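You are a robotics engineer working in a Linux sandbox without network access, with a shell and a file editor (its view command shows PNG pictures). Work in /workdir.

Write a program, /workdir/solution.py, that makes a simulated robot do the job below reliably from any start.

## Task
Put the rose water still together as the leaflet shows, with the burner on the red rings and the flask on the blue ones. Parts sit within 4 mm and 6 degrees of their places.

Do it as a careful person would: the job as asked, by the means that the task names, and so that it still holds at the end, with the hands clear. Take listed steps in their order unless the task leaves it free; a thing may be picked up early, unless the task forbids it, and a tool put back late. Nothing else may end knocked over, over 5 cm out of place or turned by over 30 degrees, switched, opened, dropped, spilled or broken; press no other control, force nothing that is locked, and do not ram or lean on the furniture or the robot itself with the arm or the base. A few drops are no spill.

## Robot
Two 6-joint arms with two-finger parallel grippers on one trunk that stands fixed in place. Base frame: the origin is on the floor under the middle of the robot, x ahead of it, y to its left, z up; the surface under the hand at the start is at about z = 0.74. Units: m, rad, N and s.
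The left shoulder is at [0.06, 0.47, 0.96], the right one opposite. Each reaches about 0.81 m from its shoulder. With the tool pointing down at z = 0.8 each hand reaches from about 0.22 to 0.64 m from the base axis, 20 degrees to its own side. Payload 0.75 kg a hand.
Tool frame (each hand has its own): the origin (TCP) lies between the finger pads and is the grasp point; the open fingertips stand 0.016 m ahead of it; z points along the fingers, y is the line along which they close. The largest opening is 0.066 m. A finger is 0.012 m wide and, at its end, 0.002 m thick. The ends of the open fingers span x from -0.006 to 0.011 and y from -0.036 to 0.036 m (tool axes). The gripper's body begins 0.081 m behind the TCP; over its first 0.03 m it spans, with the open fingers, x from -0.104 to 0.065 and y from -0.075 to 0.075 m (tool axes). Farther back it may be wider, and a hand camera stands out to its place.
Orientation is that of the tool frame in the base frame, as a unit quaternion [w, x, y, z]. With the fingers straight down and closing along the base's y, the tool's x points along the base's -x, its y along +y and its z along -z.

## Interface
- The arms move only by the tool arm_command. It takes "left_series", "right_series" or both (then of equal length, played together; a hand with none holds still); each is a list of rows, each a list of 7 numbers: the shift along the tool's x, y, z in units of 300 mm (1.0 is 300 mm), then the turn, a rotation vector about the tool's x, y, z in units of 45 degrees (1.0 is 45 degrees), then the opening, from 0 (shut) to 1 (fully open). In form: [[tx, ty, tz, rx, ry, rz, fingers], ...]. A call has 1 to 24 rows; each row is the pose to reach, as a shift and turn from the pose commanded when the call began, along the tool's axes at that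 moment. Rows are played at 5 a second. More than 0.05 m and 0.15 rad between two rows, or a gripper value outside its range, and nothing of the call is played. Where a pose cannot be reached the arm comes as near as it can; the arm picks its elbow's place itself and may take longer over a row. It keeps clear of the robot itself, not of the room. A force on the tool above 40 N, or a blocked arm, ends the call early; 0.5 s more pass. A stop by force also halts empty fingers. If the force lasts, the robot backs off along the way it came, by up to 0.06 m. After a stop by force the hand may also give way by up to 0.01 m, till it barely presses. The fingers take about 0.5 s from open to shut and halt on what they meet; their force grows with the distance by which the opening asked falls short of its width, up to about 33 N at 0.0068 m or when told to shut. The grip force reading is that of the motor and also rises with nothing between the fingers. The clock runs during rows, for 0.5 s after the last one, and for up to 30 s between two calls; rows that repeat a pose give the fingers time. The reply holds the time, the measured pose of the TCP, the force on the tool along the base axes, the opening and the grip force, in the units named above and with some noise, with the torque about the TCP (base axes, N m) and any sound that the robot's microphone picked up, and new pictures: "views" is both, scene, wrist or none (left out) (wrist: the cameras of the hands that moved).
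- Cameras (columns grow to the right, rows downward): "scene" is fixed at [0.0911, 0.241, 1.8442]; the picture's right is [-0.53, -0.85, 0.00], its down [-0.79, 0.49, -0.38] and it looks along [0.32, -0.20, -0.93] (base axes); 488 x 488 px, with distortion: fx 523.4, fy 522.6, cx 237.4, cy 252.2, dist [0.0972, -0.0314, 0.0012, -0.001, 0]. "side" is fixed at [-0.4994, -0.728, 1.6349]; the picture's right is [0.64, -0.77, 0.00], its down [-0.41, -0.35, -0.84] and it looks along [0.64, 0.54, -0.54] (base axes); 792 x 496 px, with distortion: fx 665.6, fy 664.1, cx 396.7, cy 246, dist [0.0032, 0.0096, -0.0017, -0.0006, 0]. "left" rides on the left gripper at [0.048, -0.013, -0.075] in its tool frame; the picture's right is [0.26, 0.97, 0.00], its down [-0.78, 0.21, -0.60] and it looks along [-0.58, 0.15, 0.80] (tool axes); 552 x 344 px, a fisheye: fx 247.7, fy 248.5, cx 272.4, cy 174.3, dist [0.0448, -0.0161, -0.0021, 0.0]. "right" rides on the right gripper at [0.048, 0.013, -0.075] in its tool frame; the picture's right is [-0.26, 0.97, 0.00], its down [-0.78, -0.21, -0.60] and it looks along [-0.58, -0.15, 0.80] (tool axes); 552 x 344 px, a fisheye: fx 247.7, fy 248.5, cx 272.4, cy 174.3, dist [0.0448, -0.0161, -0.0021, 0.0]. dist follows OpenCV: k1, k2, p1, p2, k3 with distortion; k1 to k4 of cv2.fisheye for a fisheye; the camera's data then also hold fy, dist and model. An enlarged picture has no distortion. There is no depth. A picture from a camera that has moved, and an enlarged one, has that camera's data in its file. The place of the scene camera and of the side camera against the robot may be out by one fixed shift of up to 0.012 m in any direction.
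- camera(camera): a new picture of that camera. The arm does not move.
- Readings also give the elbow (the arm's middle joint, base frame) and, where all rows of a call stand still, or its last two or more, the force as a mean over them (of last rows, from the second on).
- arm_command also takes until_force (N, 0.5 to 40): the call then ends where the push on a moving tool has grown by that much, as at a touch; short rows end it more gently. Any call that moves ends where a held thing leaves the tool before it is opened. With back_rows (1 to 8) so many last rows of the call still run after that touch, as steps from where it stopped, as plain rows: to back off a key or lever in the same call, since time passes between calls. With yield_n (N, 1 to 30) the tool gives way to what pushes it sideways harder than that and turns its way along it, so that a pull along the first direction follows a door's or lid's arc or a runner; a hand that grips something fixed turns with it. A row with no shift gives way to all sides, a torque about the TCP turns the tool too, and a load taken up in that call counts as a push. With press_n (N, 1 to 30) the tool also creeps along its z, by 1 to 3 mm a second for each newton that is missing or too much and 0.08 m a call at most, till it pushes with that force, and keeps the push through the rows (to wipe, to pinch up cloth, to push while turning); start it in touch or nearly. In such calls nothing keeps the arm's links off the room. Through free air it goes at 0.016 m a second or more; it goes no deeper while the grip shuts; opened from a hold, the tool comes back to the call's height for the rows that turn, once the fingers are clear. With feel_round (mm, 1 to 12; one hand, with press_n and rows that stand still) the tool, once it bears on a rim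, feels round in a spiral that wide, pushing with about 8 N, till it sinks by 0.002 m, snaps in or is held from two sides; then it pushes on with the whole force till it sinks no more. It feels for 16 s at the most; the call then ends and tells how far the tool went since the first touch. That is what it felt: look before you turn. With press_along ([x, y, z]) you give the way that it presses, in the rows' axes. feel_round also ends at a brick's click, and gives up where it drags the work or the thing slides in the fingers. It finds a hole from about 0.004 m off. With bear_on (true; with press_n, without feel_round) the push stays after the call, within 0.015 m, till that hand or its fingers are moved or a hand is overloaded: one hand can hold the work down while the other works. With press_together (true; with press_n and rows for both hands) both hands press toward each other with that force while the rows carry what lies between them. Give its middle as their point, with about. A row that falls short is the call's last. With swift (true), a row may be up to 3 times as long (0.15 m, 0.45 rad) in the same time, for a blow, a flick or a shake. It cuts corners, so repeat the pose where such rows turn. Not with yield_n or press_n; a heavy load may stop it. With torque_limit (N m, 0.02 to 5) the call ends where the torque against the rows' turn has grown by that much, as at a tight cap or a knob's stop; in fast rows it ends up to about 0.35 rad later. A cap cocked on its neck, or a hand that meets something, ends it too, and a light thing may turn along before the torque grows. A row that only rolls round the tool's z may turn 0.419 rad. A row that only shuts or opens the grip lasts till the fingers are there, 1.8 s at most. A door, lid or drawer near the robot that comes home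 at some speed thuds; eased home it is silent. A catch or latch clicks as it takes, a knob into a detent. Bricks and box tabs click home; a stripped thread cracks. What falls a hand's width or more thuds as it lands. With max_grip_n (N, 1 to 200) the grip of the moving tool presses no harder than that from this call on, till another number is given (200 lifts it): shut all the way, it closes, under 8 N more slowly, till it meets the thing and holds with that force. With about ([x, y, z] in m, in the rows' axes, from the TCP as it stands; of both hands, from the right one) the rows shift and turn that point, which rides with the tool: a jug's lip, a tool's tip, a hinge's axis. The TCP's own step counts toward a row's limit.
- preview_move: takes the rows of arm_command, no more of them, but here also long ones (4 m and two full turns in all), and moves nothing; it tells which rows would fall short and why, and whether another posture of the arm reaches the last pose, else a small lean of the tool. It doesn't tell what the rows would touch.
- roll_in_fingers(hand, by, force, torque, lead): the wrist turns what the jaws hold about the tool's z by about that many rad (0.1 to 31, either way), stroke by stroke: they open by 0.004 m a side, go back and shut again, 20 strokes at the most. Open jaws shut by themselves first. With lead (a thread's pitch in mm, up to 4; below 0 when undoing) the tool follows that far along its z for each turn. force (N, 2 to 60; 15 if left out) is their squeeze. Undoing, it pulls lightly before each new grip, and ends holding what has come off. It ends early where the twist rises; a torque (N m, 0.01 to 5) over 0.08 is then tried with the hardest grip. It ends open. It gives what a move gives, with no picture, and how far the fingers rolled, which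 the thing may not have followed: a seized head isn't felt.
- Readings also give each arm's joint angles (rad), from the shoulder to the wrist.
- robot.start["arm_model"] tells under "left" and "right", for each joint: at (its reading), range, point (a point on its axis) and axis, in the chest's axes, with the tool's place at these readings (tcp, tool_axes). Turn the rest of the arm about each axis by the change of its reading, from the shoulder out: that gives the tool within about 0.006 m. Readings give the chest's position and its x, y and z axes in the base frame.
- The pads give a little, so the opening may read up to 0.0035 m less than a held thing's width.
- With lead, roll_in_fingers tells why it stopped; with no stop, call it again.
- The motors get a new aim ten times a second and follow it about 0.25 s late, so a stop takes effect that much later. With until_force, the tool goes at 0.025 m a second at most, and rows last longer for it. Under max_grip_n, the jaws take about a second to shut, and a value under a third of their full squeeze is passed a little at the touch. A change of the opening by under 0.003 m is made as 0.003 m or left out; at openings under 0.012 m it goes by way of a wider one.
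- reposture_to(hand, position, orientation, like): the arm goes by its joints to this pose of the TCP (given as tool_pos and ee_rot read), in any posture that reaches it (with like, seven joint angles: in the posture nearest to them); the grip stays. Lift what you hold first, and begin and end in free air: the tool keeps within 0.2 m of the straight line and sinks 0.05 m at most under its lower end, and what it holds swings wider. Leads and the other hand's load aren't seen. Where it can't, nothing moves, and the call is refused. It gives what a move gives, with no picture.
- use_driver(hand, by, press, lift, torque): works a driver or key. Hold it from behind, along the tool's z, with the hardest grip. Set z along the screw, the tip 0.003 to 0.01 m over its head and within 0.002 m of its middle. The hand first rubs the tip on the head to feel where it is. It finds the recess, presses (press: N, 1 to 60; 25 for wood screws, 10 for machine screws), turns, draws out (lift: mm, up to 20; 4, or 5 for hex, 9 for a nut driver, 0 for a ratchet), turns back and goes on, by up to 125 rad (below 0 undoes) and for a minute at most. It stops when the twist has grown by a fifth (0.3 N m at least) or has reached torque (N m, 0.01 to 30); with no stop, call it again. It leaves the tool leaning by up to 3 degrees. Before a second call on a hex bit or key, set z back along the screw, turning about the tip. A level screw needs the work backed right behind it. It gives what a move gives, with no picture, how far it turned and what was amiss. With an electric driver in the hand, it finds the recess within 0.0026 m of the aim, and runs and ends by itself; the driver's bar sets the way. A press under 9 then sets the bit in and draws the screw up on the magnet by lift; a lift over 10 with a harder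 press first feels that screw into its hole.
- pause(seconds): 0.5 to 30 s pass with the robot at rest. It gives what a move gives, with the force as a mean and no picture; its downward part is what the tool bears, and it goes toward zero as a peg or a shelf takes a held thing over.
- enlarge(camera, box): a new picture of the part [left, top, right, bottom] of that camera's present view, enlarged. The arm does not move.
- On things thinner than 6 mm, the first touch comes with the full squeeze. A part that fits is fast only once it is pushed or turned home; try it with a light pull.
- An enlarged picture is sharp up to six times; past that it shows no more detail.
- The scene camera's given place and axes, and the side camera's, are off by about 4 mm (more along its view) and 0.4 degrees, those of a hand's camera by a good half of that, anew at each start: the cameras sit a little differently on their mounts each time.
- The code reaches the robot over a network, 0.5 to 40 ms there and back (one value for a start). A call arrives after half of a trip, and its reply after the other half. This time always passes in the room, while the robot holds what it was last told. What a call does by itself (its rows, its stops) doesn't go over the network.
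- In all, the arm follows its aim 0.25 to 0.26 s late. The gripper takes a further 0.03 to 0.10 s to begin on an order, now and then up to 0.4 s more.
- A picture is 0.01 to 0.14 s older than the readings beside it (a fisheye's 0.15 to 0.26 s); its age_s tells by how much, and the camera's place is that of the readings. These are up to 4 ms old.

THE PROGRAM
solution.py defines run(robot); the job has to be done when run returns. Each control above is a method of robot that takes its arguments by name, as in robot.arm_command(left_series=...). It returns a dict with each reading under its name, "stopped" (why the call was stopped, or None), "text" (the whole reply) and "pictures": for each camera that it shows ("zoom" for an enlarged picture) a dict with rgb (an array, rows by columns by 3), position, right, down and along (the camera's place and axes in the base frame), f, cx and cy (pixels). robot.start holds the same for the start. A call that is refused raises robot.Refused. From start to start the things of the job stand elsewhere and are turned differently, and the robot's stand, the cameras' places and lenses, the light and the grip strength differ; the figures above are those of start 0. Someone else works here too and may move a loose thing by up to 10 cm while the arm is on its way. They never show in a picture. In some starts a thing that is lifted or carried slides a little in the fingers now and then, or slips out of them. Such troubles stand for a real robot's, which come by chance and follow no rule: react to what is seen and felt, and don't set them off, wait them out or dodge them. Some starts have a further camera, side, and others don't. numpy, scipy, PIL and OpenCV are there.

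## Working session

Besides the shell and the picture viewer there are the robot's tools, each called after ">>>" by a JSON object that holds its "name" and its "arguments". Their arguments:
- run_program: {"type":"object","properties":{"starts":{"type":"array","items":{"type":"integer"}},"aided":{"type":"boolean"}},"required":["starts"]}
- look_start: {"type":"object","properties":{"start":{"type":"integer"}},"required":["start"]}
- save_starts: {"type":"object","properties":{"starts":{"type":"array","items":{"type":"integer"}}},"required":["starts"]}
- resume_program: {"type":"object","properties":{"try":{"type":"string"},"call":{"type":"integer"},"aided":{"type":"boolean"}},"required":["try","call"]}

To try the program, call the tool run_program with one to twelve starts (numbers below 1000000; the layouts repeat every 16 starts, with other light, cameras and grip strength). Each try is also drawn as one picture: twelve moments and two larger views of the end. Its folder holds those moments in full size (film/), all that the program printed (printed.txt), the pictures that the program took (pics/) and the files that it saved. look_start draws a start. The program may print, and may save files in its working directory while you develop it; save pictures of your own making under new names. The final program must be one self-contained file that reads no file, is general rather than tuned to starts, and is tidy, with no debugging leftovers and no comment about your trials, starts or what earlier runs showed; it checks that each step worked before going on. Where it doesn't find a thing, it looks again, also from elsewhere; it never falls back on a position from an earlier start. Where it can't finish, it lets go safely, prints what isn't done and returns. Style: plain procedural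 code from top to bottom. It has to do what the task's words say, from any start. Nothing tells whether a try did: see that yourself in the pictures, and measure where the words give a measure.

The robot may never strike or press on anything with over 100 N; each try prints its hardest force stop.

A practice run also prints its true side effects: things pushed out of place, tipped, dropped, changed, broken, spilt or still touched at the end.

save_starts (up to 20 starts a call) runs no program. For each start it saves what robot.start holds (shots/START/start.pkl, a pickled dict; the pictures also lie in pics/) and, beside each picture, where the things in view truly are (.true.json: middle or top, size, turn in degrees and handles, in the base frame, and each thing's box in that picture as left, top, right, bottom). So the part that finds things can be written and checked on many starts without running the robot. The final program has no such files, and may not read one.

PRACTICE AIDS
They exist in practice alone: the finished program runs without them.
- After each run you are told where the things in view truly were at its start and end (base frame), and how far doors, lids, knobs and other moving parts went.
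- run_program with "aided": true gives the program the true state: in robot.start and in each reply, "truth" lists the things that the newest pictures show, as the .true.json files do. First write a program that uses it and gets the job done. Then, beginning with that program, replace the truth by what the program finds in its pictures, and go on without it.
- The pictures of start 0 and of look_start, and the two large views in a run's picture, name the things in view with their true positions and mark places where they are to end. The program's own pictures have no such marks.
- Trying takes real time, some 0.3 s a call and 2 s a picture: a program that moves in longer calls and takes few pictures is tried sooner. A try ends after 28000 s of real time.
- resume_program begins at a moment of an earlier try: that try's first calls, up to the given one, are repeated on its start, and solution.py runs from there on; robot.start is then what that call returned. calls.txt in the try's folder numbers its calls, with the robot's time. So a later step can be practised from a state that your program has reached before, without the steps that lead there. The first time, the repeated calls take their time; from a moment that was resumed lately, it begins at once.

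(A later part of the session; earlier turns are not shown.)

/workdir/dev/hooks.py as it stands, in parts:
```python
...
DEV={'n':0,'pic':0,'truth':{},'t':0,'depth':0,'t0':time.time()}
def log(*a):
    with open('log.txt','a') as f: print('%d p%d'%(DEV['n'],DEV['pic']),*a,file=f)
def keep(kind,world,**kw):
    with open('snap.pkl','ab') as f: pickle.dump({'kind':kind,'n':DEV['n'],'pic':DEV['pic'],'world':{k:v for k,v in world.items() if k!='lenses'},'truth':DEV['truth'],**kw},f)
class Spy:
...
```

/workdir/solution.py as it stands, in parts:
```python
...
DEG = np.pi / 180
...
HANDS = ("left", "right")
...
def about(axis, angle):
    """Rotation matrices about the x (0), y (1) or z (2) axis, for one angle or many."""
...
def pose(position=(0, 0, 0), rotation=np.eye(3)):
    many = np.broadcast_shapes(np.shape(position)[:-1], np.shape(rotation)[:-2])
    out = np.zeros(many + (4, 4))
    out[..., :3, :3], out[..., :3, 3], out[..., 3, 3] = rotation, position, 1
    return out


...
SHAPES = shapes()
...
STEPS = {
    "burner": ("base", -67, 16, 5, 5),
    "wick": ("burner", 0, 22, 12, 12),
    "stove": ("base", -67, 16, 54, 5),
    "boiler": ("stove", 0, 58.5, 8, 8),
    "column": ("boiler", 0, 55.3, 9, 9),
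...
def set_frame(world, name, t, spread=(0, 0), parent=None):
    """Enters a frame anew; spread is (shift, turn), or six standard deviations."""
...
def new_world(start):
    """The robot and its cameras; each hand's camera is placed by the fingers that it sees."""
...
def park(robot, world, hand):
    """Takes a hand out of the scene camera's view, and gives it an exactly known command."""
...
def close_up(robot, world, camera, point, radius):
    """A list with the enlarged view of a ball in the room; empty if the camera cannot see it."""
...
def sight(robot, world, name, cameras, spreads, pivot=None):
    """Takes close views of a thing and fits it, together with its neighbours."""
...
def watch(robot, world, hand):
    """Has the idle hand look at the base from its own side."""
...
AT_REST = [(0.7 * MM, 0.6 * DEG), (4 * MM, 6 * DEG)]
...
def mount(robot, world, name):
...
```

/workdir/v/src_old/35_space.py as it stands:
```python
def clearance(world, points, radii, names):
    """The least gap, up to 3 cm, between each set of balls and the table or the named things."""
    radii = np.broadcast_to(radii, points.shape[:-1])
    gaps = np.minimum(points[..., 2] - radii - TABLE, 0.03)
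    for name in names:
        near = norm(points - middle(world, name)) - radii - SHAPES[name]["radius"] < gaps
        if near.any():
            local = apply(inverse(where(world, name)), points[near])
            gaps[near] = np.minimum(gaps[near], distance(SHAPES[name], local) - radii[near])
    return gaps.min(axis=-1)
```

```bash
cd /workdir && cat src/35_space.py src/40_motion.py src/45_look.py
```

```text
# ---------------------------------------------------------------- free space

SIDEWAYS, ELBOW_SIDEWAYS = 0.615, 0.52
STAND_FRONT, STAND_TOP = 0.19, 0.85


def clearance(world, points, radii, names, most=0.025):
    """The least gap, up to most, between each set of balls and the named things."""
    radii = np.broadcast_to(radii, points.shape[:-1])
    gaps = np.full(radii.shape, most)
    for name in names:
        corners = apply(where(world, name), SHAPES[name]["hull"])
        outside = np.maximum(corners.min(axis=0) - points, points - corners.max(axis=0))
        near = np.maximum(np.maximum(outside[..., 0], outside[..., 1]), outside[..., 2]) - radii < gaps
        if near.any():
            local = apply(inverse(where(world, name)), points[near])
            gaps[near] = np.minimum(gaps[near], distance(SHAPES[name], local) - radii[near])
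    return gaps.min(axis=-1)


def room_gap(points, radii):
    """The least gap between each set of balls and the table, the robot's stand or the sides."""
    x, y, z = np.moveaxis(points, -1, 0)
    gaps = [z - TABLE, np.maximum(x - STAND_FRONT, z - STAND_TOP), SIDEWAYS - y]
    return np.min(np.min(gaps, axis=0) - radii, axis=-1)


def arm_gap(world, hand, q, opening, names, load=None):
    """For each posture, the least gap between the arm with its load and the room."""
    links, balls = arm_at(world, hand, q), hand_balls(opening)
    if load:
        skin = apply(world["pose"][load], SHAPES[load]["skin"])
        balls = np.vstack([balls, np.c_[skin, np.zeros(len(skin))]])
    forearm = apply(links[2], np.outer([0.15, 0.2, 0.25], UP))
    points = np.concatenate([apply(links[6], balls[:, :3]), forearm], axis=-2)
    radii = np.r_[balls[:, 3], [0.045] * 3]
    return np.min([clearance(world, points, radii, names), room_gap(points, radii),
                   ELBOW_SIDEWAYS + 0.012 - links[2][..., 1, 3]], axis=0)


def straight(world, hand, start, goal):
    """Joint angles along the tool's straight way from the posture start to the pose goal."""
    first = arm_at(world, hand, start)[6]
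    step = difference(goal, first)
    parts = np.linspace(0, 1, int(norm(step[:3]) / 0.012) + 2)[1:]
    return np.vstack([start, reach(world, hand, np.array([nudged(first, p * step) for p in parts]))])


def route(world, hand, goal, opening):
    """Joint angles along a short clear way to a posture: out, across and in."""
    load = held_by(world, hand)
    names = things(world) + [other(hand), f"{other(hand)} link 2"]
    names += [f"{other(hand)} finger {side}" for side in (-1, 1)]
    legs = []
    for q in (world[hand]["q"], goal):
        tool = arm_at(world, hand, q)[6]
        inward = unit((SHOULDER[hand] - tool[:3, 3]) * [1, 1, 0])
        legs.append([])
        for rise in (0, 0.03, 0.06, 0.1, 0.14, 0.19, 0.25, 0.31):
            for back in (0, 0.04, 0.12):
                way = straight(world, hand, q, shifted(tool, rise * UP + back * inward))
                if leeway(way).min() >= min(0, leeway(q)) - 0.02:
                    gaps = arm_gap(world, hand, way, opening, names, load)
                    legs[-1].append((way, gaps))
    for margin in (0.018, 0.008):
        outs, ins = ([way for way, gaps in found if gaps[-1] > margin
                      and gaps.min() > min(margin / 2, gaps[0] - 2 * MM)] for found in legs)
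        ends = [[arm_at(world, hand, way[[0, -1]])[6][:, :3, 3] for way in ways] for ways in (outs, ins)]
        lengths = {(i, j): norm(a[1] - a[0]) + norm(b[1] - a[1]) + norm(b[1] - b[0])
                   for i, a in enumerate(ends[0]) for j, b in enumerate(ends[1])}
        for i, j in sorted(lengths, key=lengths.get):
            a, b = outs[i][-1], ins[j][-1]
            across = np.linspace(a, b, int(norm((b - a) * [6, 6, 4, 2, 2, 1]) / 0.2) + 2)
            if all(arm_gap(world, hand, across[k::4], opening, names, load).min(initial=1) > margin
                   for k in (2, 0, 1, 3)):
                return np.vstack([outs[i], across, ins[j][::-1]])
    raise Trouble(f"the {hand} hand finds no clear way")


# ---------------------------------------------------------------- moving the arms

def play(robot, world, hand, aims):
    """Sends the arm through these commanded joint angles, one row for each."""
    arm = world[hand]
    tools = [tool_at(hand, arm["aim"])]
    for goal in tool_at(hand, aims):
        first, step = tools[-1], difference(goal, tools[-1])
        count = int(max(norm(step[:3]) / 0.048, norm(step[3:]) / 0.14)) + 1
        tools += [nudged(first, step * (k + 1) / count) for k in range(count)]
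    while len(tools) > 1:
        steps = np.array([difference(inverse(tools[0]) @ t, np.eye(4)) for t in tools[1:25]])
        steps = steps[np.maximum.accumulate(norm(steps[:, 3:])) < 2.5]
        rows = np.c_[steps[:, :3] / 0.3, steps[:, 3:] / (45 * DEG),
                     np.full(len(steps), arm["opening"] / WIDEST)]
        reply = robot.arm_command(**{f"{hand}_series": rows.tolist()})
        take_reading(world, hand, reply)
        if reply["stopped"] or "out of reach" in reply["text"]:
            arm["aim"] = arm["q"]
            raise Trouble(reply["stopped"] or f"the {hand} hand fell short")
        tools = tools[len(steps):]
    arm["aim"] = aims[-1]


def lead(world, hand, q, sense):
    """How far commands must run ahead of joints that turn in this sense, for weight and friction."""
    links = arm_at(world, hand, q)
    out = norm((links[3][..., :2, 3] + links[6][..., :2, 3]) / 2 - SHOULDER[hand][:2])[..., None]
    sag = np.array([0, 0, 6, 0, 2, 0]) + out * [0, 48, 0, 0, 0, 0]
    friction = np.array([2.3, 6.5, 9, 2.5, 4.5, 4]) + out * [0, 26, 0, 0, 0, 0]
    return (sense * friction - sag) / 1000 + np.where(sense > 0, *world[hand]["bias"])


def follow(robot, world, hand, way, pace):
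    """Leads the joints along a way, easing in and out; pace is the longest row (m)."""
    arm, tools = world[hand], tool_at(hand, way)
    steps = np.array([difference(b, a) for a, b in zip(tools, tools[1:])])
    marks = np.r_[0, np.cumsum(np.maximum(norm(steps[:, :3]), 0.3 * norm(steps[:, 3:])) + 1e-9)]
    count = np.arange(int(marks[-1] / pace) + 4)
    speeds = np.minimum(1, np.minimum(0.35 * (count + 1), 0.15 * 2.0 ** count[::-1]))
    times = np.r_[0, np.cumsum(speeds)] / speeds.sum() * marks[-1]
    q = np.column_stack([np.interp(times, marks, column) for column in way.T])
    sense = np.sign(np.diff(q, axis=0))[np.r_[0, count]]
    leads, present, span = lead(world, hand, q, sense), arm["aim"] - arm["q"], np.ptp(q, axis=0)
    stuck = (span < 0.004) & (sense * (present - leads) > 0)
    play(robot, world, hand, q + np.where(stuck | (span < 0.0005), present, leads))
    moved = (span > 0.008) & (sense[-1] == sense[-3])
    arm["bias"][(sense[-1] < 0).astype(int), range(6)] += 0.4 * moved * np.clip(
        q[-1] - arm["q"], -0.008, 0.008)


def glide(robot, world, hand, goal, pace=0.012):
    way = straight(world, hand, world[hand]["q"], goal)
    if leeway(way[1:]).min() < -0.1:
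        raise Trouble(f"the {hand} hand cannot reach")
    follow(robot, world, hand, way, pace)


def travel(robot, world, hand, goal, opening=None):
    """Goes round whatever is in the way to a pose, and sets the fingers before it arrives."""
    arm, q = world[hand], reach(world, hand, goal)
    opening = arm["opening"] if opening is None else opening
    if leeway(q) < -0.1:
        raise Trouble(f"the {hand} hand cannot reach")
    if np.abs(q - arm["q"]).max() > 0.03:
        follow(robot, world, hand, route(world, hand, q, max(opening, arm["width"])), 0.035)
    if opening != arm["opening"]:
        set_fingers(robot, world, hand, opening)


def settle(robot, world, hand, goal, point, tolerance, tries=6):
    """Nudges the joints until a point of the tool's frame is where the pose goal puts it."""
    weights = 1 / np.array([tolerance[0], tolerance[0], tolerance[1], 0.015, 0.015, 0.015])
    for _ in range(tries):
        q = world[hand]["q"]
        links = arm_at(world, hand, q)
        miss = difference(goal @ pose(point), links[6] @ pose(point)) * weights
        if max(norm(miss[:2]), abs(miss[2]), norm(miss[3:])) < 1:
            return
        rates = jacobian(links, apply(links[6], point)) * weights[:, None]
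        step = np.linalg.solve(rates.T @ rates + np.eye(6) / 0.02 ** 2, rates.T @ miss)
        follow(robot, world, hand, np.array([q, q + step]), 0.012)


def set_fingers(robot, world, hand, opening):
    world[hand]["opening"] = min(opening, WIDEST)
    play(robot, world, hand, np.tile(world[hand]["aim"], (2, 1)))


def pointing(position, azimuth, tilt):
    """A tool pose whose fingers lean from straight down toward an azimuth."""
    return pose(position, about(2, azimuth) @ about(1, np.pi - tilt))


def backed(tool, way):
    return tool @ pose(-way * UP)


def park(robot, world, hand):
    """Takes a hand out of the scene camera's view, and gives it an exactly known command."""
    side = np.sign(SHOULDER[hand][1])
    goal = pointing((0.04, 0.2 * side, 0.98), -95 * DEG * side, 0)
    if things(world):
        travel(robot, world, hand, arm_at(world, hand, joints_for(hand, goal))[6], WIDEST)
    world[hand]["aim"] = joints_for(hand, goal)
    take_reading(world, hand, robot.reposture_to(
        hand=hand, position=goal[:3, 3].tolist(),
        orientation=np.roll(Rotation.from_matrix(goal[:3, :3]).as_quat(), 1).tolist(),
        like=np.insert(world[hand]["aim"] * SENSE[hand], 2, 0).tolist()))


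# ---------------------------------------------------------------- looking

GOOD_MATCH = 0.42


def close_up(robot, world, camera, point, radius):
    """A list with the enlarged view of a ball in the room; empty if the camera cannot see it."""
    lens = world["lenses"][camera]
    local = apply(inverse(where(world, camera + " eye")), point)
    centre, size = project(lens, local), np.array(lens["rgb"].shape[1::-1])
    half = int(np.clip(lens["f"] * radius / norm(local), 36, size.min() / 2))
    if local[2] < 0.02 or np.any(np.abs(centre - size / 2) > size / 2 + half / 2):
        return []
    x, y = (int(value) for value in np.clip(centre, half, size - half))
    reply = robot.enlarge(camera=camera, box=[x - half, y - half, x + half, y + half])
    return [view_of(reply["pictures"]["zoom"], camera)]


def look_around(robot, world, hand):
    """Calibrates an arm by all that its camera sees, where the hand's pose is in doubt."""
    views = [view_of(robot.camera(camera=hand)["pictures"][hand], hand)]
    eye = where(world, hand + " eye")[:3, 3]
    names = [name for name in things(world, "leaflet") if norm(middle(world, name) - eye) < 0.6]
    trial = snapshot(world)
    fit(trial, views, names)
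    names = [name for name in names if match_of(trial, views, [name])[0] > GOOD_MATCH]
    if len(names) > 1:
        fit(world, views, names)


def confirm(world, views, name, spreads, beside=(), pivot=None):
    """Fits a thing, allowing it ever wider spreads; leaves all as it was if it is not seen."""
    best, score = None, GOOD_MATCH
    for spread in spreads:
        trial = snapshot(world)
        loosen(trial, name, spread, pivot)
        fit(trial, views, [name, *beside])
        match = match_of(trial, views, [name])[0]
        if match > score:
            best, score = trial, match + 0.05
        if match > 0.65:
            break
    if best:
        world.update(best)
    return bool(best)


def neighbours(world, name, count=3):
    """The nearest things, which help to place a camera."""
    skin = apply(where(world, name), SHAPES[name]["skin"])
    gaps = {thing: clearance(world, skin, 0, [thing], 0.1) for thing in things(world, name, "leaflet")}
    return [thing for thing in sorted(gaps, key=gaps.get)[:count] if gaps[thing] < 0.1]


def sight(robot, world, name, cameras, spreads, pivot=None):
    """Takes close views of a thing and fits it, together with its neighbours."""
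    point, radius = middle(world, name) - 0.01 * UP, SHAPES[name]["radius"] + 0.025
    views = [view for camera in cameras for view in close_up(robot, world, camera, point, radius)]
    beside = neighbours(world, name)
    for thing in beside:
        loosen(world, thing, (0.5 * MM, 0.5 * MM, 0.2 * MM, 0.004, 0.004, 0.004) if thing in STEPS
               else (0.2 * MM, 0.2 * MM, 0, 0, 0, 0.001))
    return confirm(world, views, name, spreads, beside, pivot)


def watch(robot, world, hand):
    """Has the idle hand look at the base from its own side."""
    place = np.array([0.34, 0.37 * np.sign(SHOULDER[hand][1]), 1.0])
    if norm(where(world, hand)[:3, 3] - place) > 0.04:
        travel(robot, world, hand, pointing(place, heading(middle(world, "base") - place), 33 * DEG),
               WIDEST)
        look_around(robot, world, hand)
```

```bash
cd /workdir && cat src/60_plan.py src/70_work.py dev/hooks.py dev/aided.py dev/vz.py dev/lg.py; cat mont.py
```

```text
# ---------------------------------------------------------------- choosing a grip

STANDOFF = 0.04
LIFT = 0.03


def opening_for(width):
    return min(WIDEST, width + 0.014)


@functools.cache
def grips_of(name):
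    """All ways to hold a thing: tool poses in its frame, with the facts about each."""
    found = []
    spins = np.arange(24) * 15 * DEG
    for kind, (height, radius, width, depth, penalty) in enumerate(GRIPS[name]):
        pad = np.array([3, 0, 16 - depth]) * MM
        shut, wide = (hand_balls(w) for w in ((width + (6 if radius else 3)) * MM, opening_for(width * MM)))
        balls = np.vstack([shut] + [wide - [0, 0, way, -MM] for way in (0, 0.01, 0.025)])
        for step in range(-24, 24):
            tools = (GRIP_AXES.get(name, np.eye(4)) @ pose(rotation=about(2, spins))
                     @ pose((0, radius * MM, height * MM), about(1, np.pi - step * 7.5 * DEG)) @ pose(-pad))
            sides = [tools] + [tools @ pose((0, -2 * radius * MM, 0))] * bool(radius)
            for side, tools in enumerate(sides):
                points = apply(tools, balls[:, :3])
                gaps = distance(SHAPES[name], points.reshape(-1, 3)).reshape(len(spins), -1) - balls[:, 3]
                for i in np.flatnonzero(gaps.min(axis=1) > -0.3 * MM):
                    family = ((2 * kind + side) * 48 + step + 24) * 24 + i % (24 // WAYS_ROUND.get(name, 24))
                    found.append((tools[i], pad, width * MM, penalty, family))
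    return dict(zip(("tool", "pad", "width", "penalty", "family"), map(np.array, zip(*found))))


def awkwardness(world, hand, tools, opening, names, rise):
    """A cost for working at each tool pose, from where the hand backs off or rises; inf: no way."""
    q = reach(world, hand, np.stack([tools, backed(tools, STANDOFF / 2), backed(tools, STANDOFF),
                                     shifted(tools, rise * UP)]))
    room, gap = leeway(q).min(axis=0), np.full(len(tools), 0.025)
    for postures in q:
        fine = (room > 0) & (gap > MM)
        if fine.any():
            gap[fine] = np.minimum(gap[fine], arm_gap(world, hand, postures[fine], opening, names))
    lean = angle_between(-tools[:, 2, :3], np.array([np.sin(12 * DEG), 0, np.cos(12 * DEG)]))
    cost = (0.15 / (np.abs(room) + 0.04) + 0.006 / (np.abs(gap) + MM) + 2 * lean ** 2
            + 0.25 * np.abs(q[0, :, 3]) + 0.1 * np.abs(q[0, :, 5]))
    return np.where((room > 0) & (gap > MM), cost, np.inf)


def grip_costs(world, hand, name, t, rise):
    """The cost of each of a thing's grips, were the thing at the pose t."""
    grips = grips_of(name)
    costs = grips["penalty"] / 2
    for width in np.unique(grips["width"]):
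        some = grips["width"] == width
        costs[some] += awkwardness(world, hand, t @ grips["tool"][some], opening_for(width),
                                   things(world, name), rise)
    return costs


def by_family(name, costs):
    """For each grip, the least cost among those that differ from it only by the part's symmetry."""
    families = grips_of(name)["family"]
    least = np.full(families.max() + 1, np.inf)
    np.minimum.at(least, families, costs)
    return least[families]


def place_of(name):
    """Where a part belongs, in the frame of the base."""
    if name == "base":
        return np.zeros(3)
    host, x, z = STEPS[name][:3]
    return place_of(host) + np.array([x, 0, z]) * MM


def seat_of(world, name):
    """The pose in which a part sits on what is there now, drawn a little toward its true place."""
    host, x, z = STEPS[name][:3]
    base = where(world, "base")
    if name == "pipe":
        tall = apply(where(world, "dome"), PROFILE_TOP["dome"] * UP)
        low = apply(where(world, "coil"), PROFILE_TOP["coil"] * UP)
        height = where(world, "dome")[2, 3] + z * MM
        return pose([*(tall + low)[:2] / 2, height], about(2, heading(low - tall)))
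    tight = STEPS[name][4] * MM * UP
    point = apply(where(world, host), np.array([x, 0, z]) * MM + tight) - tight
    pull = (apply(base, place_of(name)) - point) * [1, 1, 0]
    return pose(point + unit(pull) * min(norm(pull), 0.4 * MM), about(2, heading(base[:3, 0])))


PROFILE_TOP = {name: SHAPES[name]["hull"][:, 2].max() for name in STEPS}


def plan_move(world, name):
    """The hand and the grip for taking a part to its seat."""
    best = (np.inf,)
    for hand in HANDS:
        here = grip_costs(world, hand, name, where(world, name), LIFT)
        if np.isfinite(here).any():
            there = grip_costs(world, hand, name, seat_of(world, name), STEPS[name][3] * MM + 0.015)
            costs = here + by_family(name, there)
            best = min(best, (costs.min(), hand, costs.argmin()))
    if not np.isfinite(best[0]):
        raise Trouble(f"there is no way to take the {name}")
    return best[1], {key: column[best[2]] for key, column in grips_of(name).items()}


# ---------------------------------------------------------------- picking and placing

AT_REST = [(0.7 * MM, 0.6 * DEG), (4 * MM, 6 * DEG)]
IN_HAND = [np.array([1, 0.3, 1, 10, 25, 10]) / 1000, np.array([4, 0.7, 4, 50, 150, 50]) / 1000]


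def check_hold(robot, world, hand, name, grip, cameras):
    """Measures how a part sits in the fingers."""
    if world[hand]["width"] < grip["width"] / 2 - 3 * MM:
        raise Trouble(f"the {name} is not in the fingers")
    if not sight(robot, world, name, cameras, IN_HAND, grip["pad"]):
        raise Trouble(f"the {name} is not seen in the fingers")


def grasp(robot, world, hand, name, grip):
    """Comes up to a thing, looks where it now is, and shuts the fingers on it."""
    travel(robot, world, hand, backed(where(world, name) @ grip["tool"], STANDOFF),
           opening_for(grip["width"]))
    look_around(robot, world, hand)
    for way in (0.02, 0):
        if not sight(robot, world, name, [hand], AT_REST):
            raise Trouble(f"the {name} is no longer where it was")
        goal = backed(where(world, name) @ grip["tool"], way)
        glide(robot, world, hand, goal)
        settle(robot, world, hand, goal, grip["pad"], (1.5 * MM, 3 * MM) if way else (MM, MM))
    set_fingers(robot, world, hand, grip["width"] + 3 * MM)
    set_fingers(robot, world, hand, 0)
    if abs(world[hand]["width"] - grip["width"]) > 7 * MM:
        raise Trouble(f"the fingers did not shut on the {name}")


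def pick(robot, world, hand, name, grip):
    grasp(robot, world, hand, name, grip)
    attach(world, name, hand, (MM, 1.5 * DEG))
    glide(robot, world, hand, shifted(where(world, hand), LIFT * UP), 0.008)
    check_hold(robot, world, hand, name, grip, [hand])


def best_spin(world, hand, name, goal, rise):
    """The turn about its own axis with which the held part is most easily set down at goal."""
    count = WAYS_ROUND.get(name, 48)
    spins = pose(rotation=about(2, np.arange(count) * 2 * np.pi / count))
    costs = awkwardness(world, hand, goal @ spins @ inverse(world["pose"][name]),
                        opening_for(world[hand]["width"]), things(world), rise)
    if not np.isfinite(costs.min()):
        raise Trouble(f"the {name} cannot be set down as it is held")
    return spins[costs.argmin()]


def let_go(robot, world, hand, name):
    width = world[hand]["width"]
    attach(world, name, None, (MM, 1.5 * DEG))
    set_fingers(robot, world, hand, width + 5 * MM)
    set_fingers(robot, world, hand, opening_for(width + MM))
    glide(robot, world, hand, backed(where(world, hand), STANDOFF), 0.008)


def insert(robot, world, hand, name, grip):
    """Lines the held part up over its seat and lowers it until it rests there."""
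    clear, tight = np.array(STEPS[name][3:]) * MM
    spin = best_spin(world, hand, name, seat_of(world, name), clear + 0.012)

    def tool_for(height):
        return shifted(seat_of(world, name), height * UP) @ spin @ inverse(world["pose"][name])

    def height_now():
        return where(world, name)[2, 3] - seat_of(world, name)[2, 3]

    def line_up(height, tolerance):
        settle(robot, world, hand, tool_for(height), world["pose"][name][:3, 3], (tolerance, 2 * MM))

    travel(robot, world, hand, tool_for(clear + 0.015))
    check_hold(robot, world, hand, name, grip, HANDS)
    for height in np.arange(clear + 0.005, tight + 0.012, -0.02):
        glide(robot, world, hand, tool_for(height))
        line_up(height, 2 * MM)
    for _ in range(4):
        glide(robot, world, hand, tool_for(tight + 4 * MM))
        check_hold(robot, world, hand, name, grip, HANDS)
        line_up(tight + 3 * MM, 0.6 * MM)
        for height in [*np.arange(tight - 5 * MM, 2 * MM, -0.012), -MM]:
            glide(robot, world, hand, tool_for(height), 0.004)
            if height_now() > max(height, 0) + 3.5 * MM:
                break
        check_hold(robot, world, hand, name, grip, HANDS)
        if height_now() < 2.5 * MM:
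            return
    raise Trouble(f"the {name} does not go in")


def misplacement(world, name):
    """How far (m, rad) a part is from its place on the base."""
    t = inverse(where(world, "base")) @ where(world, name)
    shift = apply(t, SHAPES[name]["middle"]) - SHAPES[name]["middle"] - place_of(name)
    return shift, angle_between(t[:3, 2], UP)


def mount(robot, world, name):
    hand, grip = plan_move(world, name)
    watch(robot, world, other(hand))
    pick(robot, world, hand, name, grip)
    insert(robot, world, hand, name, grip)
    let_go(robot, world, hand, name)
    if not sight(robot, world, name, HANDS, AT_REST):
        raise Trouble(f"the {name} is not seen in its seat")


# ---- dev hooks
import pickle,time,sys,traceback,os
np.set_printoptions(precision=1,suppress=True,linewidth=200)
NM={'still base':'base','spirit burner':'burner','wick holder':'wick','stove ring':'stove','copper boiler':'boiler','brass column':'column','petal basket':'basket','onion dome':'dome','blue flask':'flask','small funnel':'funnel','tripod':'tripod','cooling bucket':'bucket','cooling coil':'coil','swan neck pipe':'pipe','thermometer':'thermometer','still leaflet':'leaflet'}
DEV={'n':0,'pic':0,'truth':{},'t':0,'depth':0,'t0':time.time()}
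def log(*a):
    with open('log.txt','a') as f: print('%d p%d'%(DEV['n'],DEV['pic']),*a,file=f)
def keep(kind,world,**kw):
    with open('snap.pkl','ab') as f: pickle.dump({'kind':kind,'n':DEV['n'],'pic':DEV['pic'],'world':{k:v for k,v in world.items() if k!='lenses'},'truth':DEV['truth'],**kw},f)
class Spy:
    def __init__(s,r): s.r=r; s.start=r.start; s.Refused=r.Refused; s.see(r.start)
    def see(s,r):
        for t in r.get('truth') or []: DEV['truth'][NM.get(t['name'],t['name'])]=t
        for p in r.get('pictures',{}).values(): p['pic']=DEV['pic']
    def __getattr__(s,k):
        def f(**kw):
            r=getattr(s.r,k)(**kw); DEV['n']+=1; DEV['pic']+=bool(r.get('pictures')); s.see(r)
            if 'left_force' in r: DEV['last']=r
            ex=[l for l in r['text'].split('\n') if not l.startswith(('left_','right_','time','chest','left joints','right joints','stops so','picture'))]
            if ex and k not in('enlarge','camera'): log('TEXT',ex)
            return r
        return f
def wrapf(name,after=None,before=None):
    g=globals(); f=g[name]
    def w(*a,**k):
        b=before(*a,**k) if before else None
        r=f(*a,**k)
        if after: after(r,b,*a,**k)
        return r
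    g[name]=w
def _cb(world,views,name,spreads,beside=(),pivot=None):
    keep('confirm',world,views=[{k:x for k,x in v.items() if k not in('rgb','tone','maps')} for v in views],name=name,spreads=spreads,beside=beside,pivot=pivot)
    return world['pose'][name]@pose(SHAPES[name]['middle']),[where(world,h) for h in HANDS]
def _ca(r,b,world,views,name,spreads,beside=(),pivot=None):
    d=difference(world['pose'][name]@pose(SHAPES[name]['middle']),b[0])
    log('  see' if r else '  NOTSEEN',name,' '.join('%s%.2f/%d'%(v['eye'][0],*match_of(world,[v],[name])) for v in views),'d',d[:3]*1e3,d[3:]/DEG,'hands %.1f %.1f'%tuple(norm(where(world,h)[:3,3]-t[:3,3])*1e3 for h,t in zip(HANDS,b[1])),
        ('off %s %.1f'%((where(world,name)[:3,3]-seat_of(world,name)[:3,3])*1e3,angle_between(where(world,name)[:3,2],UP)/DEG) if len(views)>1 and name in STEPS else ''))
wrapf('confirm',_ca,_cb)
wrapf('look_around',lambda r,b,robot,world,h:log('  around',h,difference(where(world,h),b)*1e3),lambda robot,world,h:where(world,h))
wrapf('settle',lambda r,b,robot,world,h,goal,point,tol,**k:log('  settle',DEV['n']-b[0],b[1],'->',(apply(where(world,h),point)-apply(goal,point))*1e3),lambda robot,world,h,goal,point,tol,**k:(DEV['n'],(apply(where(world,h),point)-apply(goal,point))*1e3))
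wrapf('glide',lambda r,b,robot,world,h,goal,*a:log('   glide',(where(world,h)[:3,3]-goal[:3,3])*1e3,'F',DEV['last'][h+'_force']))
wrapf('grasp',lambda r,b,robot,world,h,name,grip:log('  width %.1f of %.0f'%(world[h]['width']*1e3,grip['width']*1e3),DEV['last'][h+'_grip_force']),lambda robot,world,h,name,grip:log('GRASP',name,h,'tilt %.0f'%(angle_between(-grip['tool'][:3,2],UP)/DEG*np.sign(-grip['tool'][2,0])),'w',grip['width'],'q',reach(world,h,where(world,name)@grip['tool'])))
wrapf('mount',lambda r,b,robot,world,name:log('DONE',name,misplacement(world,name)[0]*1e3,'%.1f'%(misplacement(world,name)[1]/DEG),{k:DEV['truth'].get(name,{}).get(k) for k in('centre','tilt','foot_top_z')},'real %d cpu %d'%(time.time()-DEV['t0'],time.process_time())),lambda robot,world,name:keep('mount',world,name=name))
def run(robot):
    robot=Spy(robot); world=new_world(robot.start)
    for h in HANDS: park(robot,world,h)
    robot.camera(camera='scene')
    for p in ([.7,0,.85],[.45,.35,.75],[.45,-.3,.75]): close_up(robot,world,'scene',np.array(p),.15)
    for k,t in DEV['truth'].items():
        if k in SHAPES:
            R=about(2,t['yaw']*DEG); p=t['centre']-R@SHAPES[k]['middle']
            if not t['tilt']: p[2]=t['foot_top_z'][0]
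            set_frame(world,k,pose(p,R),(.001,.001,.0003+.0002*t['tilt']+.002*(k=='pipe'),.002+t['tilt']*DEG,.002+t['tilt']*DEG,.01))
    for k in ['base']+list(STEPS): sight(robot,world,k,['scene'],AT_REST)
    try:
        for h in HANDS: watch(robot,world,h)
        for name in STEPS: mount(robot,world,name)
    except Trouble as e: log('TROUBLE',e); print(e); keep('end',world)
import sys,glob,pickle,time,os
os.environ.setdefault('OPENBLAS_NUM_THREADS','1')
sys.path.insert(0,'/workdir'); sys.path.insert(0,'/workdir/dev')
from lg import *
for f in sorted(glob.glob('/workdir/src/*.py')): exec(compile(open(f).read(),f,'exec'))
np.set_printoptions(precision=2,suppress=True,linewidth=200)
NM={'still base':'base','spirit burner':'burner','wick holder':'wick','stove ring':'stove','copper boiler':'boiler','brass column':'column','petal basket':'basket','onion dome':'dome','blue flask':'flask','small funnel':'funnel','tripod':'tripod','cooling bucket':'bucket','cooling coil':'coil','swan neck pipe':'pipe','thermometer':'thermometer','cooler board':'cooler board','boiler board':'boiler board'}
def W0(): return {'pose':{},'parent':{},'slot':{},'cov':np.zeros((0,0))}
def draw(world,view,names,scale=2,crop=True,pad=15,size=None,gamma=.75):
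    im=(255*(bgr(view)/255.)**gamma).astype(np.uint8)
    lines=outlines(world,[view],names)
    x0=y0=0
    if crop and lines:
        px=np.vstack([l['pixels'] for l in lines]); x0,y0=np.maximum(px.min(0)-pad,0).astype(int); x1,y1=(px.max(0)+pad).astype(int)
        im=im[y0:y1,x0:x1]
    if size: scale=size/max(im.shape[:2])
    im=cv2.resize(im,None,fx=scale,fy=scale,interpolation=cv2.INTER_CUBIC)
    for l in lines:
        for p,a in zip(l['pixels'],agreement(l)):
            q=((p-[x0,y0]+.5)*scale-.5)
            cv2.circle(im,tuple((q*16).round().astype(int)),14,(0,255,0) if a>.4 else (255,0,255),-1,cv2.LINE_AA,4)
    return im
def truth_of(L):
    T={}
    for e in L[::-1]:
        for t in e.get('truth') or []: T[NM.get(t['name'],t['name'])]=t
    return T
def put_truth(w,T,names=None):
    for k,t in T.items():
        if k in SHAPES and (names is None or k in names):
            R=about(2,t['yaw']*DEG); set_frame(w,k,pose(t['centre']-R@SHAPES[k]['middle'],R),(.0004,.0004,.0004,.003+t['tilt']*DEG,.003+t['tilt']*DEG,.006))
def rectify(view,eye,O,U,V,ur,vr,s,grid=5,gamma=.75):
    us=ur[0]+(np.arange(int((ur[1]-ur[0])*s))+.0)/s; vs=vr[1]-(np.arange(int((vr[1]-vr[0])*s))+.0)/s
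    uu,vv=np.meshgrid(us,vs)
    m=np.float32(project(view,apply(inverse(eye),O+uu.reshape(-1,1)*MM*U+vv.reshape(-1,1)*MM*V))).reshape(*uu.shape,2)
    im=cv2.remap(bgr(view),m,None,cv2.INTER_CUBIC); im=(255*(im/255.)**gamma).astype(np.uint8); ov=im.copy()
    for u in range(-300,300,grid):
        x=int(round((u-ur[0])*s)); y=int(round((vr[1]-u)*s)); c=(255,255,0) if u%(2*grid) else (0,255,0)
        cv2.line(ov,(x,0),(x,9999),c,1); cv2.line(ov,(0,y),(9999,y),c,1)
    im=cv2.addWeighted(im,.7,ov,.3,0)
    for u in range(-300,300,grid*2):
        cv2.putText(im,str(u),(int((u-ur[0])*s)-8,10),0,.38,(0,0,255)); cv2.putText(im,str(u),(0,int((vr[1]-u)*s)+3),0,.38,(0,0,255))
    return im
def side_rect(w,v,k,size=460,ur=None,vr=None):
    t=where(w,k); eye=where(w,v['eye']); U=unit(np.cross(t[:3,2],eye[:3,3]-t[:3,3]))
    B=SHAPES[k]['balls']/MM; hh=max(B[:,2].max()/2,B[:,0].max())+6; c=B[:,2].max()/2
    ur=ur or (-hh,hh); vr=vr or (c-hh,c+hh)
    im=rectify(v,eye,t[:3,3],U,t[:3,2],ur,vr,size/(ur[1]-ur[0]))
    P=outline(w,v,k)['points']; n=np.cross(U,t[:3,2]); d=P-eye[:3,3]; Q=eye[:3,3]+d*(((t[:3,3]-eye[:3,3])@n)/(d@n))[:,None]-t[:3,3]; sc=size/(ur[1]-ur[0])
    for q in Q/MM: cv2.circle(im,(int((q@U-ur[0])*sc*16),int((vr[1]-q@t[:3,2])*sc*16)),14,(255,0,255),-1,cv2.LINE_AA,4)
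    cv2.putText(im,'%s el%d'%(k,90-angle_between(t[:3,2],unit(eye[:3,3]-middle(w,k)))/DEG),(30,im.shape[0]-5),0,.45,(255,255,255))
    return im
import sys,pickle,cv2,numpy as np
sys.path.insert(0,'/workdir')
from mont import mont
def load(d): return pickle.load(open(d+'/log.pkl','rb'))
def pics(L,pre):
    return [(e['tag'],p) for e in L if e['tag'] and e['tag'].startswith(pre) for p in e['pictures'].values()]
def bgr(p): return np.ascontiguousarray(p['rgb'][:,:,::-1])
import sys, cv2, numpy as np
def mont(ims, cols, scale=1.0, out=None):
    ims=[cv2.imread(i) if isinstance(i,str) else i for i in ims]
    ims=[cv2.resize(i,None,fx=scale,fy=scale,interpolation=cv2.INTER_CUBIC if scale>1 else cv2.INTER_AREA) if scale!=1 else i for i in ims]
    h=max(i.shape[0] for i in ims); w=max(i.shape[1] for i in ims)
    rows=(len(ims)+cols-1)//cols
    M=np.zeros((rows*h,cols*w,3),np.uint8)
    for k,i in enumerate(ims):
        r,c=divmod(k,cols); M[r*h:r*h+i.shape[0],c*w:c*w+i.shape[1]]=i
    if out: cv2.imwrite(out,M)
    return M
if __name__=='__main__':
    mont(sys.argv[4:],int(sys.argv[2]),float(sys.argv[3]),sys.argv[1])
```

>>> {"name": "run_program", "arguments": {"starts": [11], "aided": true}}

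```text
start 11: the program ran to its end; ended at 22 s after 29 calls; force stops 0; side effects: none; picture: runs/014_start11/film.png
truly, at the start (base frame, m): still base middle [0.454, 0.044, 0.751], turned -93.0 degrees; spirit burner middle [0.333, 0.268, 0.767], turned -89.0 degrees; wick holder middle [0.53, 0.332, 0.765], turned -64.0 degrees; stove ring middle [0.343, 0.459, 0.783], turned -58.0 degrees; copper boiler middle [0.601, 0.438, 0.778], turned 10.0 degrees; brass column middle [0.411, 0.357, 0.776], turned -89.0 degrees; petal basket middle [0.428, 0.268, 0.777], turned -89.0 degrees; onion dome middle [0.509, 0.271, 0.779], turned 1.0 degrees; blue flask middle [0.326, -0.16, 0.775], turned 85.0 degrees; small funnel middle [0.335, -0.066, 0.757], turned -6.0 degrees; tripod middle [0.46, -0.378, 0.795], turned 164.0 degrees; cooling bucket middle [0.411, -0.17, 0.785], turned -88.0 degrees; cooling coil middle [0.403, -0.27, 0.803], turned -88.0 degrees; swan neck pipe middle [0.519, -0.216, 0.797], turned -88.0 degrees; thermometer middle [0.552, -0.373, 0.764], turned -80.0 degrees; boiler board middle [0.436, 0.363, 0.752], turned -89.0 degrees
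truly, at the end (base frame, m): still base middle [0.454, 0.044, 0.751], turned -93.0 degrees; spirit burner middle [0.368, 0.294, 0.767], turned -86.0 degrees; wick holder middle [0.53, 0.332, 0.765], turned -64.0 degrees; stove ring middle [0.343, 0.459, 0.783], turned -58.0 degrees; copper boiler middle [0.601, 0.438, 0.778], turned 10.0 degrees; brass column middle [0.411, 0.357, 0.776], turned -89.0 degrees; petal basket middle [0.428, 0.268, 0.777], turned -89.0 degrees; onion dome middle [0.509, 0.271, 0.779], turned 1.0 degrees; blue flask middle [0.326, -0.16, 0.775], turned 85.0 degrees; small funnel middle [0.335, -0.066, 0.757], turned -6.0 degrees; tripod middle [0.46, -0.378, 0.795], turned 164.0 degrees; cooling bucket middle [0.411, -0.17, 0.785], turned -88.0 degrees; cooling coil middle [0.403, -0.27, 0.803], turned -88.0 degrees; swan neck pipe middle [0.519, -0.216, 0.797], turned -88.0 degrees; thermometer middle [0.552, -0.373, 0.764], turned -80.0 degrees; boiler board middle [0.436, 0.363, 0.752], turned -89.0 degrees
the burner is no longer where it was
```

```bash
cd /workdir && cat runs/014_start11/log.txt; cat runs/014_start11/calls.txt | cut -c1-150; ls runs/014_start11/pics
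```

```text
7 p5   see base s0.66/559 d [-0.1  1.   0. ] [-0.2  0.4 -0.5] hands 0.0 0.0 
8 p6   see burner s0.77/122 d [-0.5  0.2  0.5] [0.2 0.1 0. ] hands 0.0 0.0 
9 p7   see wick s0.76/64 d [ 0.  -0.1 -0.2] [-0.2  0.   0. ] hands 0.0 0.0 
10 p8   see stove s0.81/273 d [-1.  -0.2  0.5] [ 0.2 -0.  -0. ] hands 0.0 0.0 
11 p9   see boiler s0.75/311 d [-0.7  1.  -1.2] [ 5.5  6.1 -0. ] hands 0.0 0.0 
12 p10   see column s0.78/227 d [ 0.1 -0.1  0.1] [0.2 0.  0. ] hands 0.0 0.0 
13 p11   see basket s0.64/177 d [ 0.1  0.  -0.2] [ 0. -0.  0.] hands 0.0 0.0 
14 p12   see dome s0.84/111 d [-0.1  0.1 -0.3] [0.1 0.  0. ] hands 0.0 0.0 
15 p13   see flask s0.76/107 d [-0.2 -0.9 -0.2] [0.1 0.1 0. ] hands 0.0 0.0 
16 p14   see funnel s0.84/112 d [ 0.1  0.  -0. ] [ 0.1  0.2 -0. ] hands 0.0 0.0 
17 p15   see tripod s0.92/500 d [-0.  -0.7  0. ] [-0.1  0.2 -0.2] hands 0.0 0.0 
18 p16   see bucket s0.80/274 d [-0.3 -0.1 -0.7] [-0.   0.2  0. ] hands 0.0 0.0 
19 p17   see coil s0.57/496 d [1.3 1.7 8.6] [ 0.4 -0.7 -0.2] hands 0.0 0.0 
20 p18   see pipe s0.91/156 d [-0.2 -0.1  2.4] [ 0.4  0.2 -0.5] hands 0.0 0.0 
21 p19   see thermometer s0.86/50 d [ 0.1  0.1 -0.3] [ 0.9  0.1 -0. ] hands 0.0 0.0 
23 p20   around left [  1.   -3.    2.8 -37.2  53.2   9.7]
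25 p21   around right [ -3.2  -2.3  -1.7 -13.7 -41.9  45.3]
25 p21 GRASP burner left tilt 8 w 0.048 q [-0.6  0.4  2.1 -0.1  0.7  2.4]
28 p22   around left [ 1.2  2.5  1.  -5.7  0.4 -1.7]
29 p23   NOTSEEN burner l0.06/119 d [0. 0. 0.] [0. 0. 0.] hands 0.0 0.0 
29 p23 TROUBLE the burner is no longer where it was
1 1.9 s reposture_to
2 4.2 s reposture_to
3 4.2 s camera
4 4.2 s enlarge
5 4.3 s enlarge
6 4.3 s enlarge
7 4.4 s enlarge
8 4.6 s enlarge
9 4.7 s enlarge
10 4.9 s enlarge
11 5.0 s enlarge
12 5.2 s enlarge
13 5.3 s enlarge
14 5.5 s enlarge
15 5.6 s enlarge
16 5.8 s enlarge
17 5.9 s enlarge
18 6.1 s enlarge
19 6.3 s enlarge
20 6.6 s enlarge
21 6.8 s enlarge
22 10.5 s arm_command
23 10.5 s camera
24 14.7 s arm_command
25 14.8 s camera
26 20.2 s arm_command
27 21.1 s arm_command
28 21.1 s camera
29 21.5 s enlarge
000_left.json
000_left.png
000_right.json
000_right.png
000_scene.json
000_scene.png
000_side.json
000_side.png
003_scene.json
003_scene.png
004_zoom.json
004_zoom.png
005_zoom.json
005_zoom.png
006_zoom.json
006_zoom.png
007_zoom.json
007_zoom.png
008_zoom.json
008_zoom.png
009_zoom.json
009_zoom.png
010_zoom.json
010_zoom.png
011_zoom.json
011_zoom.png
012_zoom.json
012_zoom.png
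013_zoom.json
013_zoom.png
014_zoom.json
014_zoom.png
015_zoom.json
015_zoom.png
016_zoom.json
016_zoom.png
017_zoom.json
017_zoom.png
018_zoom.json
018_zoom.png
019_zoom.json
019_zoom.png
020_zoom.json
020_zoom.png
021_zoom.json
021_zoom.png
024_left.json
024_left.png
026_right.json
026_right.png
030_left.json
030_left.png
031_zoom.json
031_zoom.png
```

View /workdir/runs/014_start11/film.png

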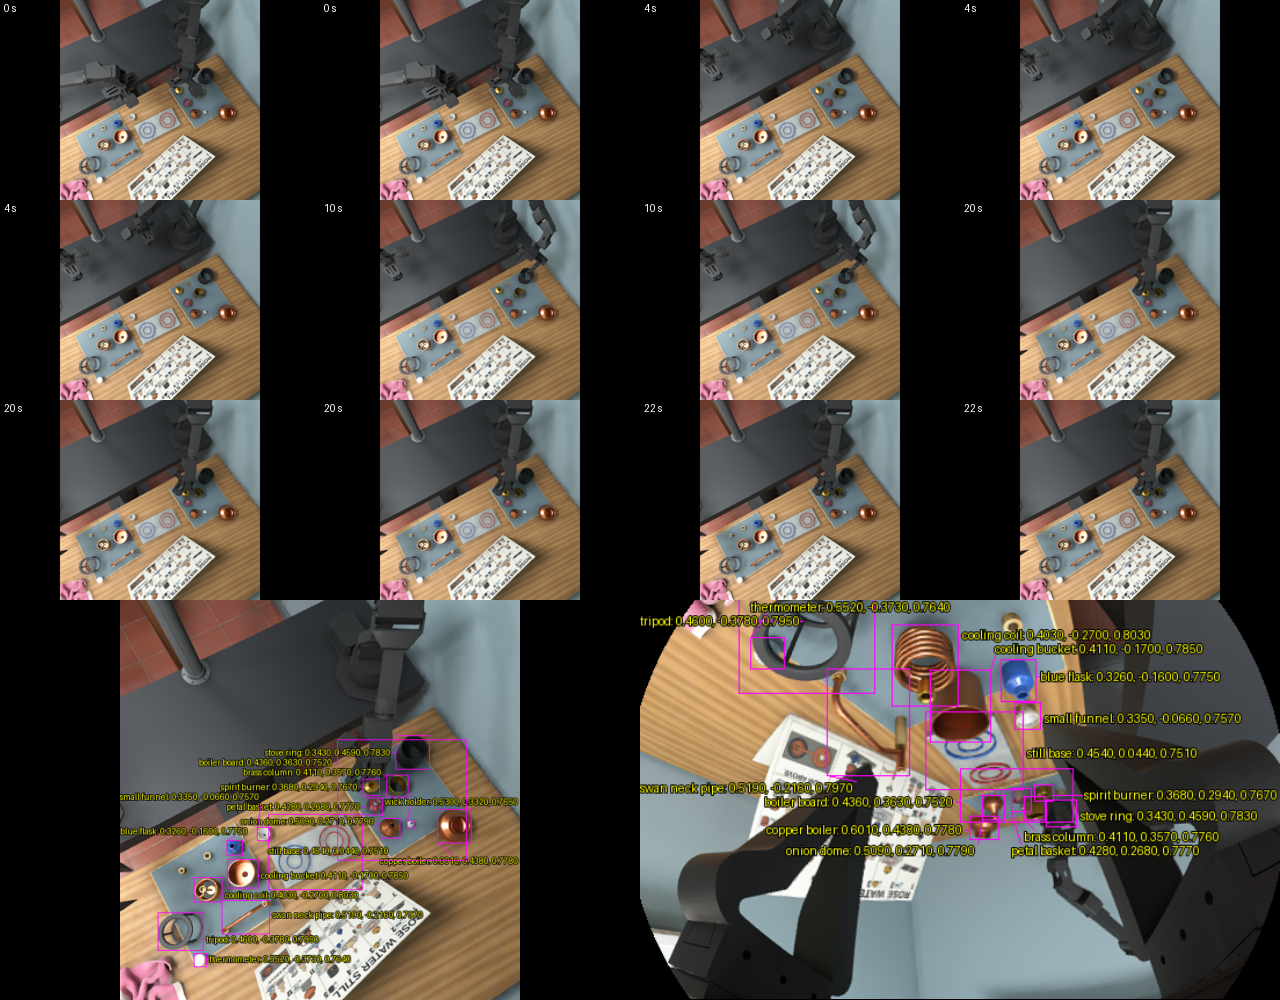

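```bash
cd /workdir && cat > dev/aided.py <<'E'
def seed(world,k):
    t=DEV['truth'][k]
    R=about(2,t['yaw']*DEG); p=t['centre']-R@SHAPES[k]['middle']
    if not t['tilt'] and k!='coil': p[2]=t['foot_top_z'][0]
    set_frame(world,k,pose(p,R),(.001,.001,.0003+.0002*t['tilt']+.002*(k in('pipe','coil')),.002+t['tilt']*DEG,.002+t['tilt']*DEG,.01))
def run(robot):
    robot=Spy(robot); world=new_world(robot.start)
    for h in HANDS: park(robot,world,h)
    robot.camera(camera='scene')
    for p in ([.7,0,.85],[.45,.35,.75],[.45,-.3,.75]): close_up(robot,world,'scene',np.array(p),.15)
    for k in DEV['truth']:
        if k in SHAPES: seed(world,k)
    for k in ['base']+list(STEPS): sight(robot,world,k,['scene'],AT_REST)
    try:
        for h in HANDS: watch(robot,world,h)
        for name in STEPS:
            try: mount(robot,world,name)
            except Trouble as e:
                if 'no longer' not in str(e): raise
                log('RESEED',e); robot.camera(camera='scene'); seed(world,name); mount(robot,world,name)
    except Trouble as e: log('TROUBLE',e); print(e); keep('end',world)
E
cat > build.sh <<'E'
#!/bin/sh
cd /workdir; cat src/*.py "$@" > solution.py; python -m py_compile solution.py
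E
chmod +x build.sh; ./build.sh dev/hooks.py dev/aided.py
```

```text
(no output)
```

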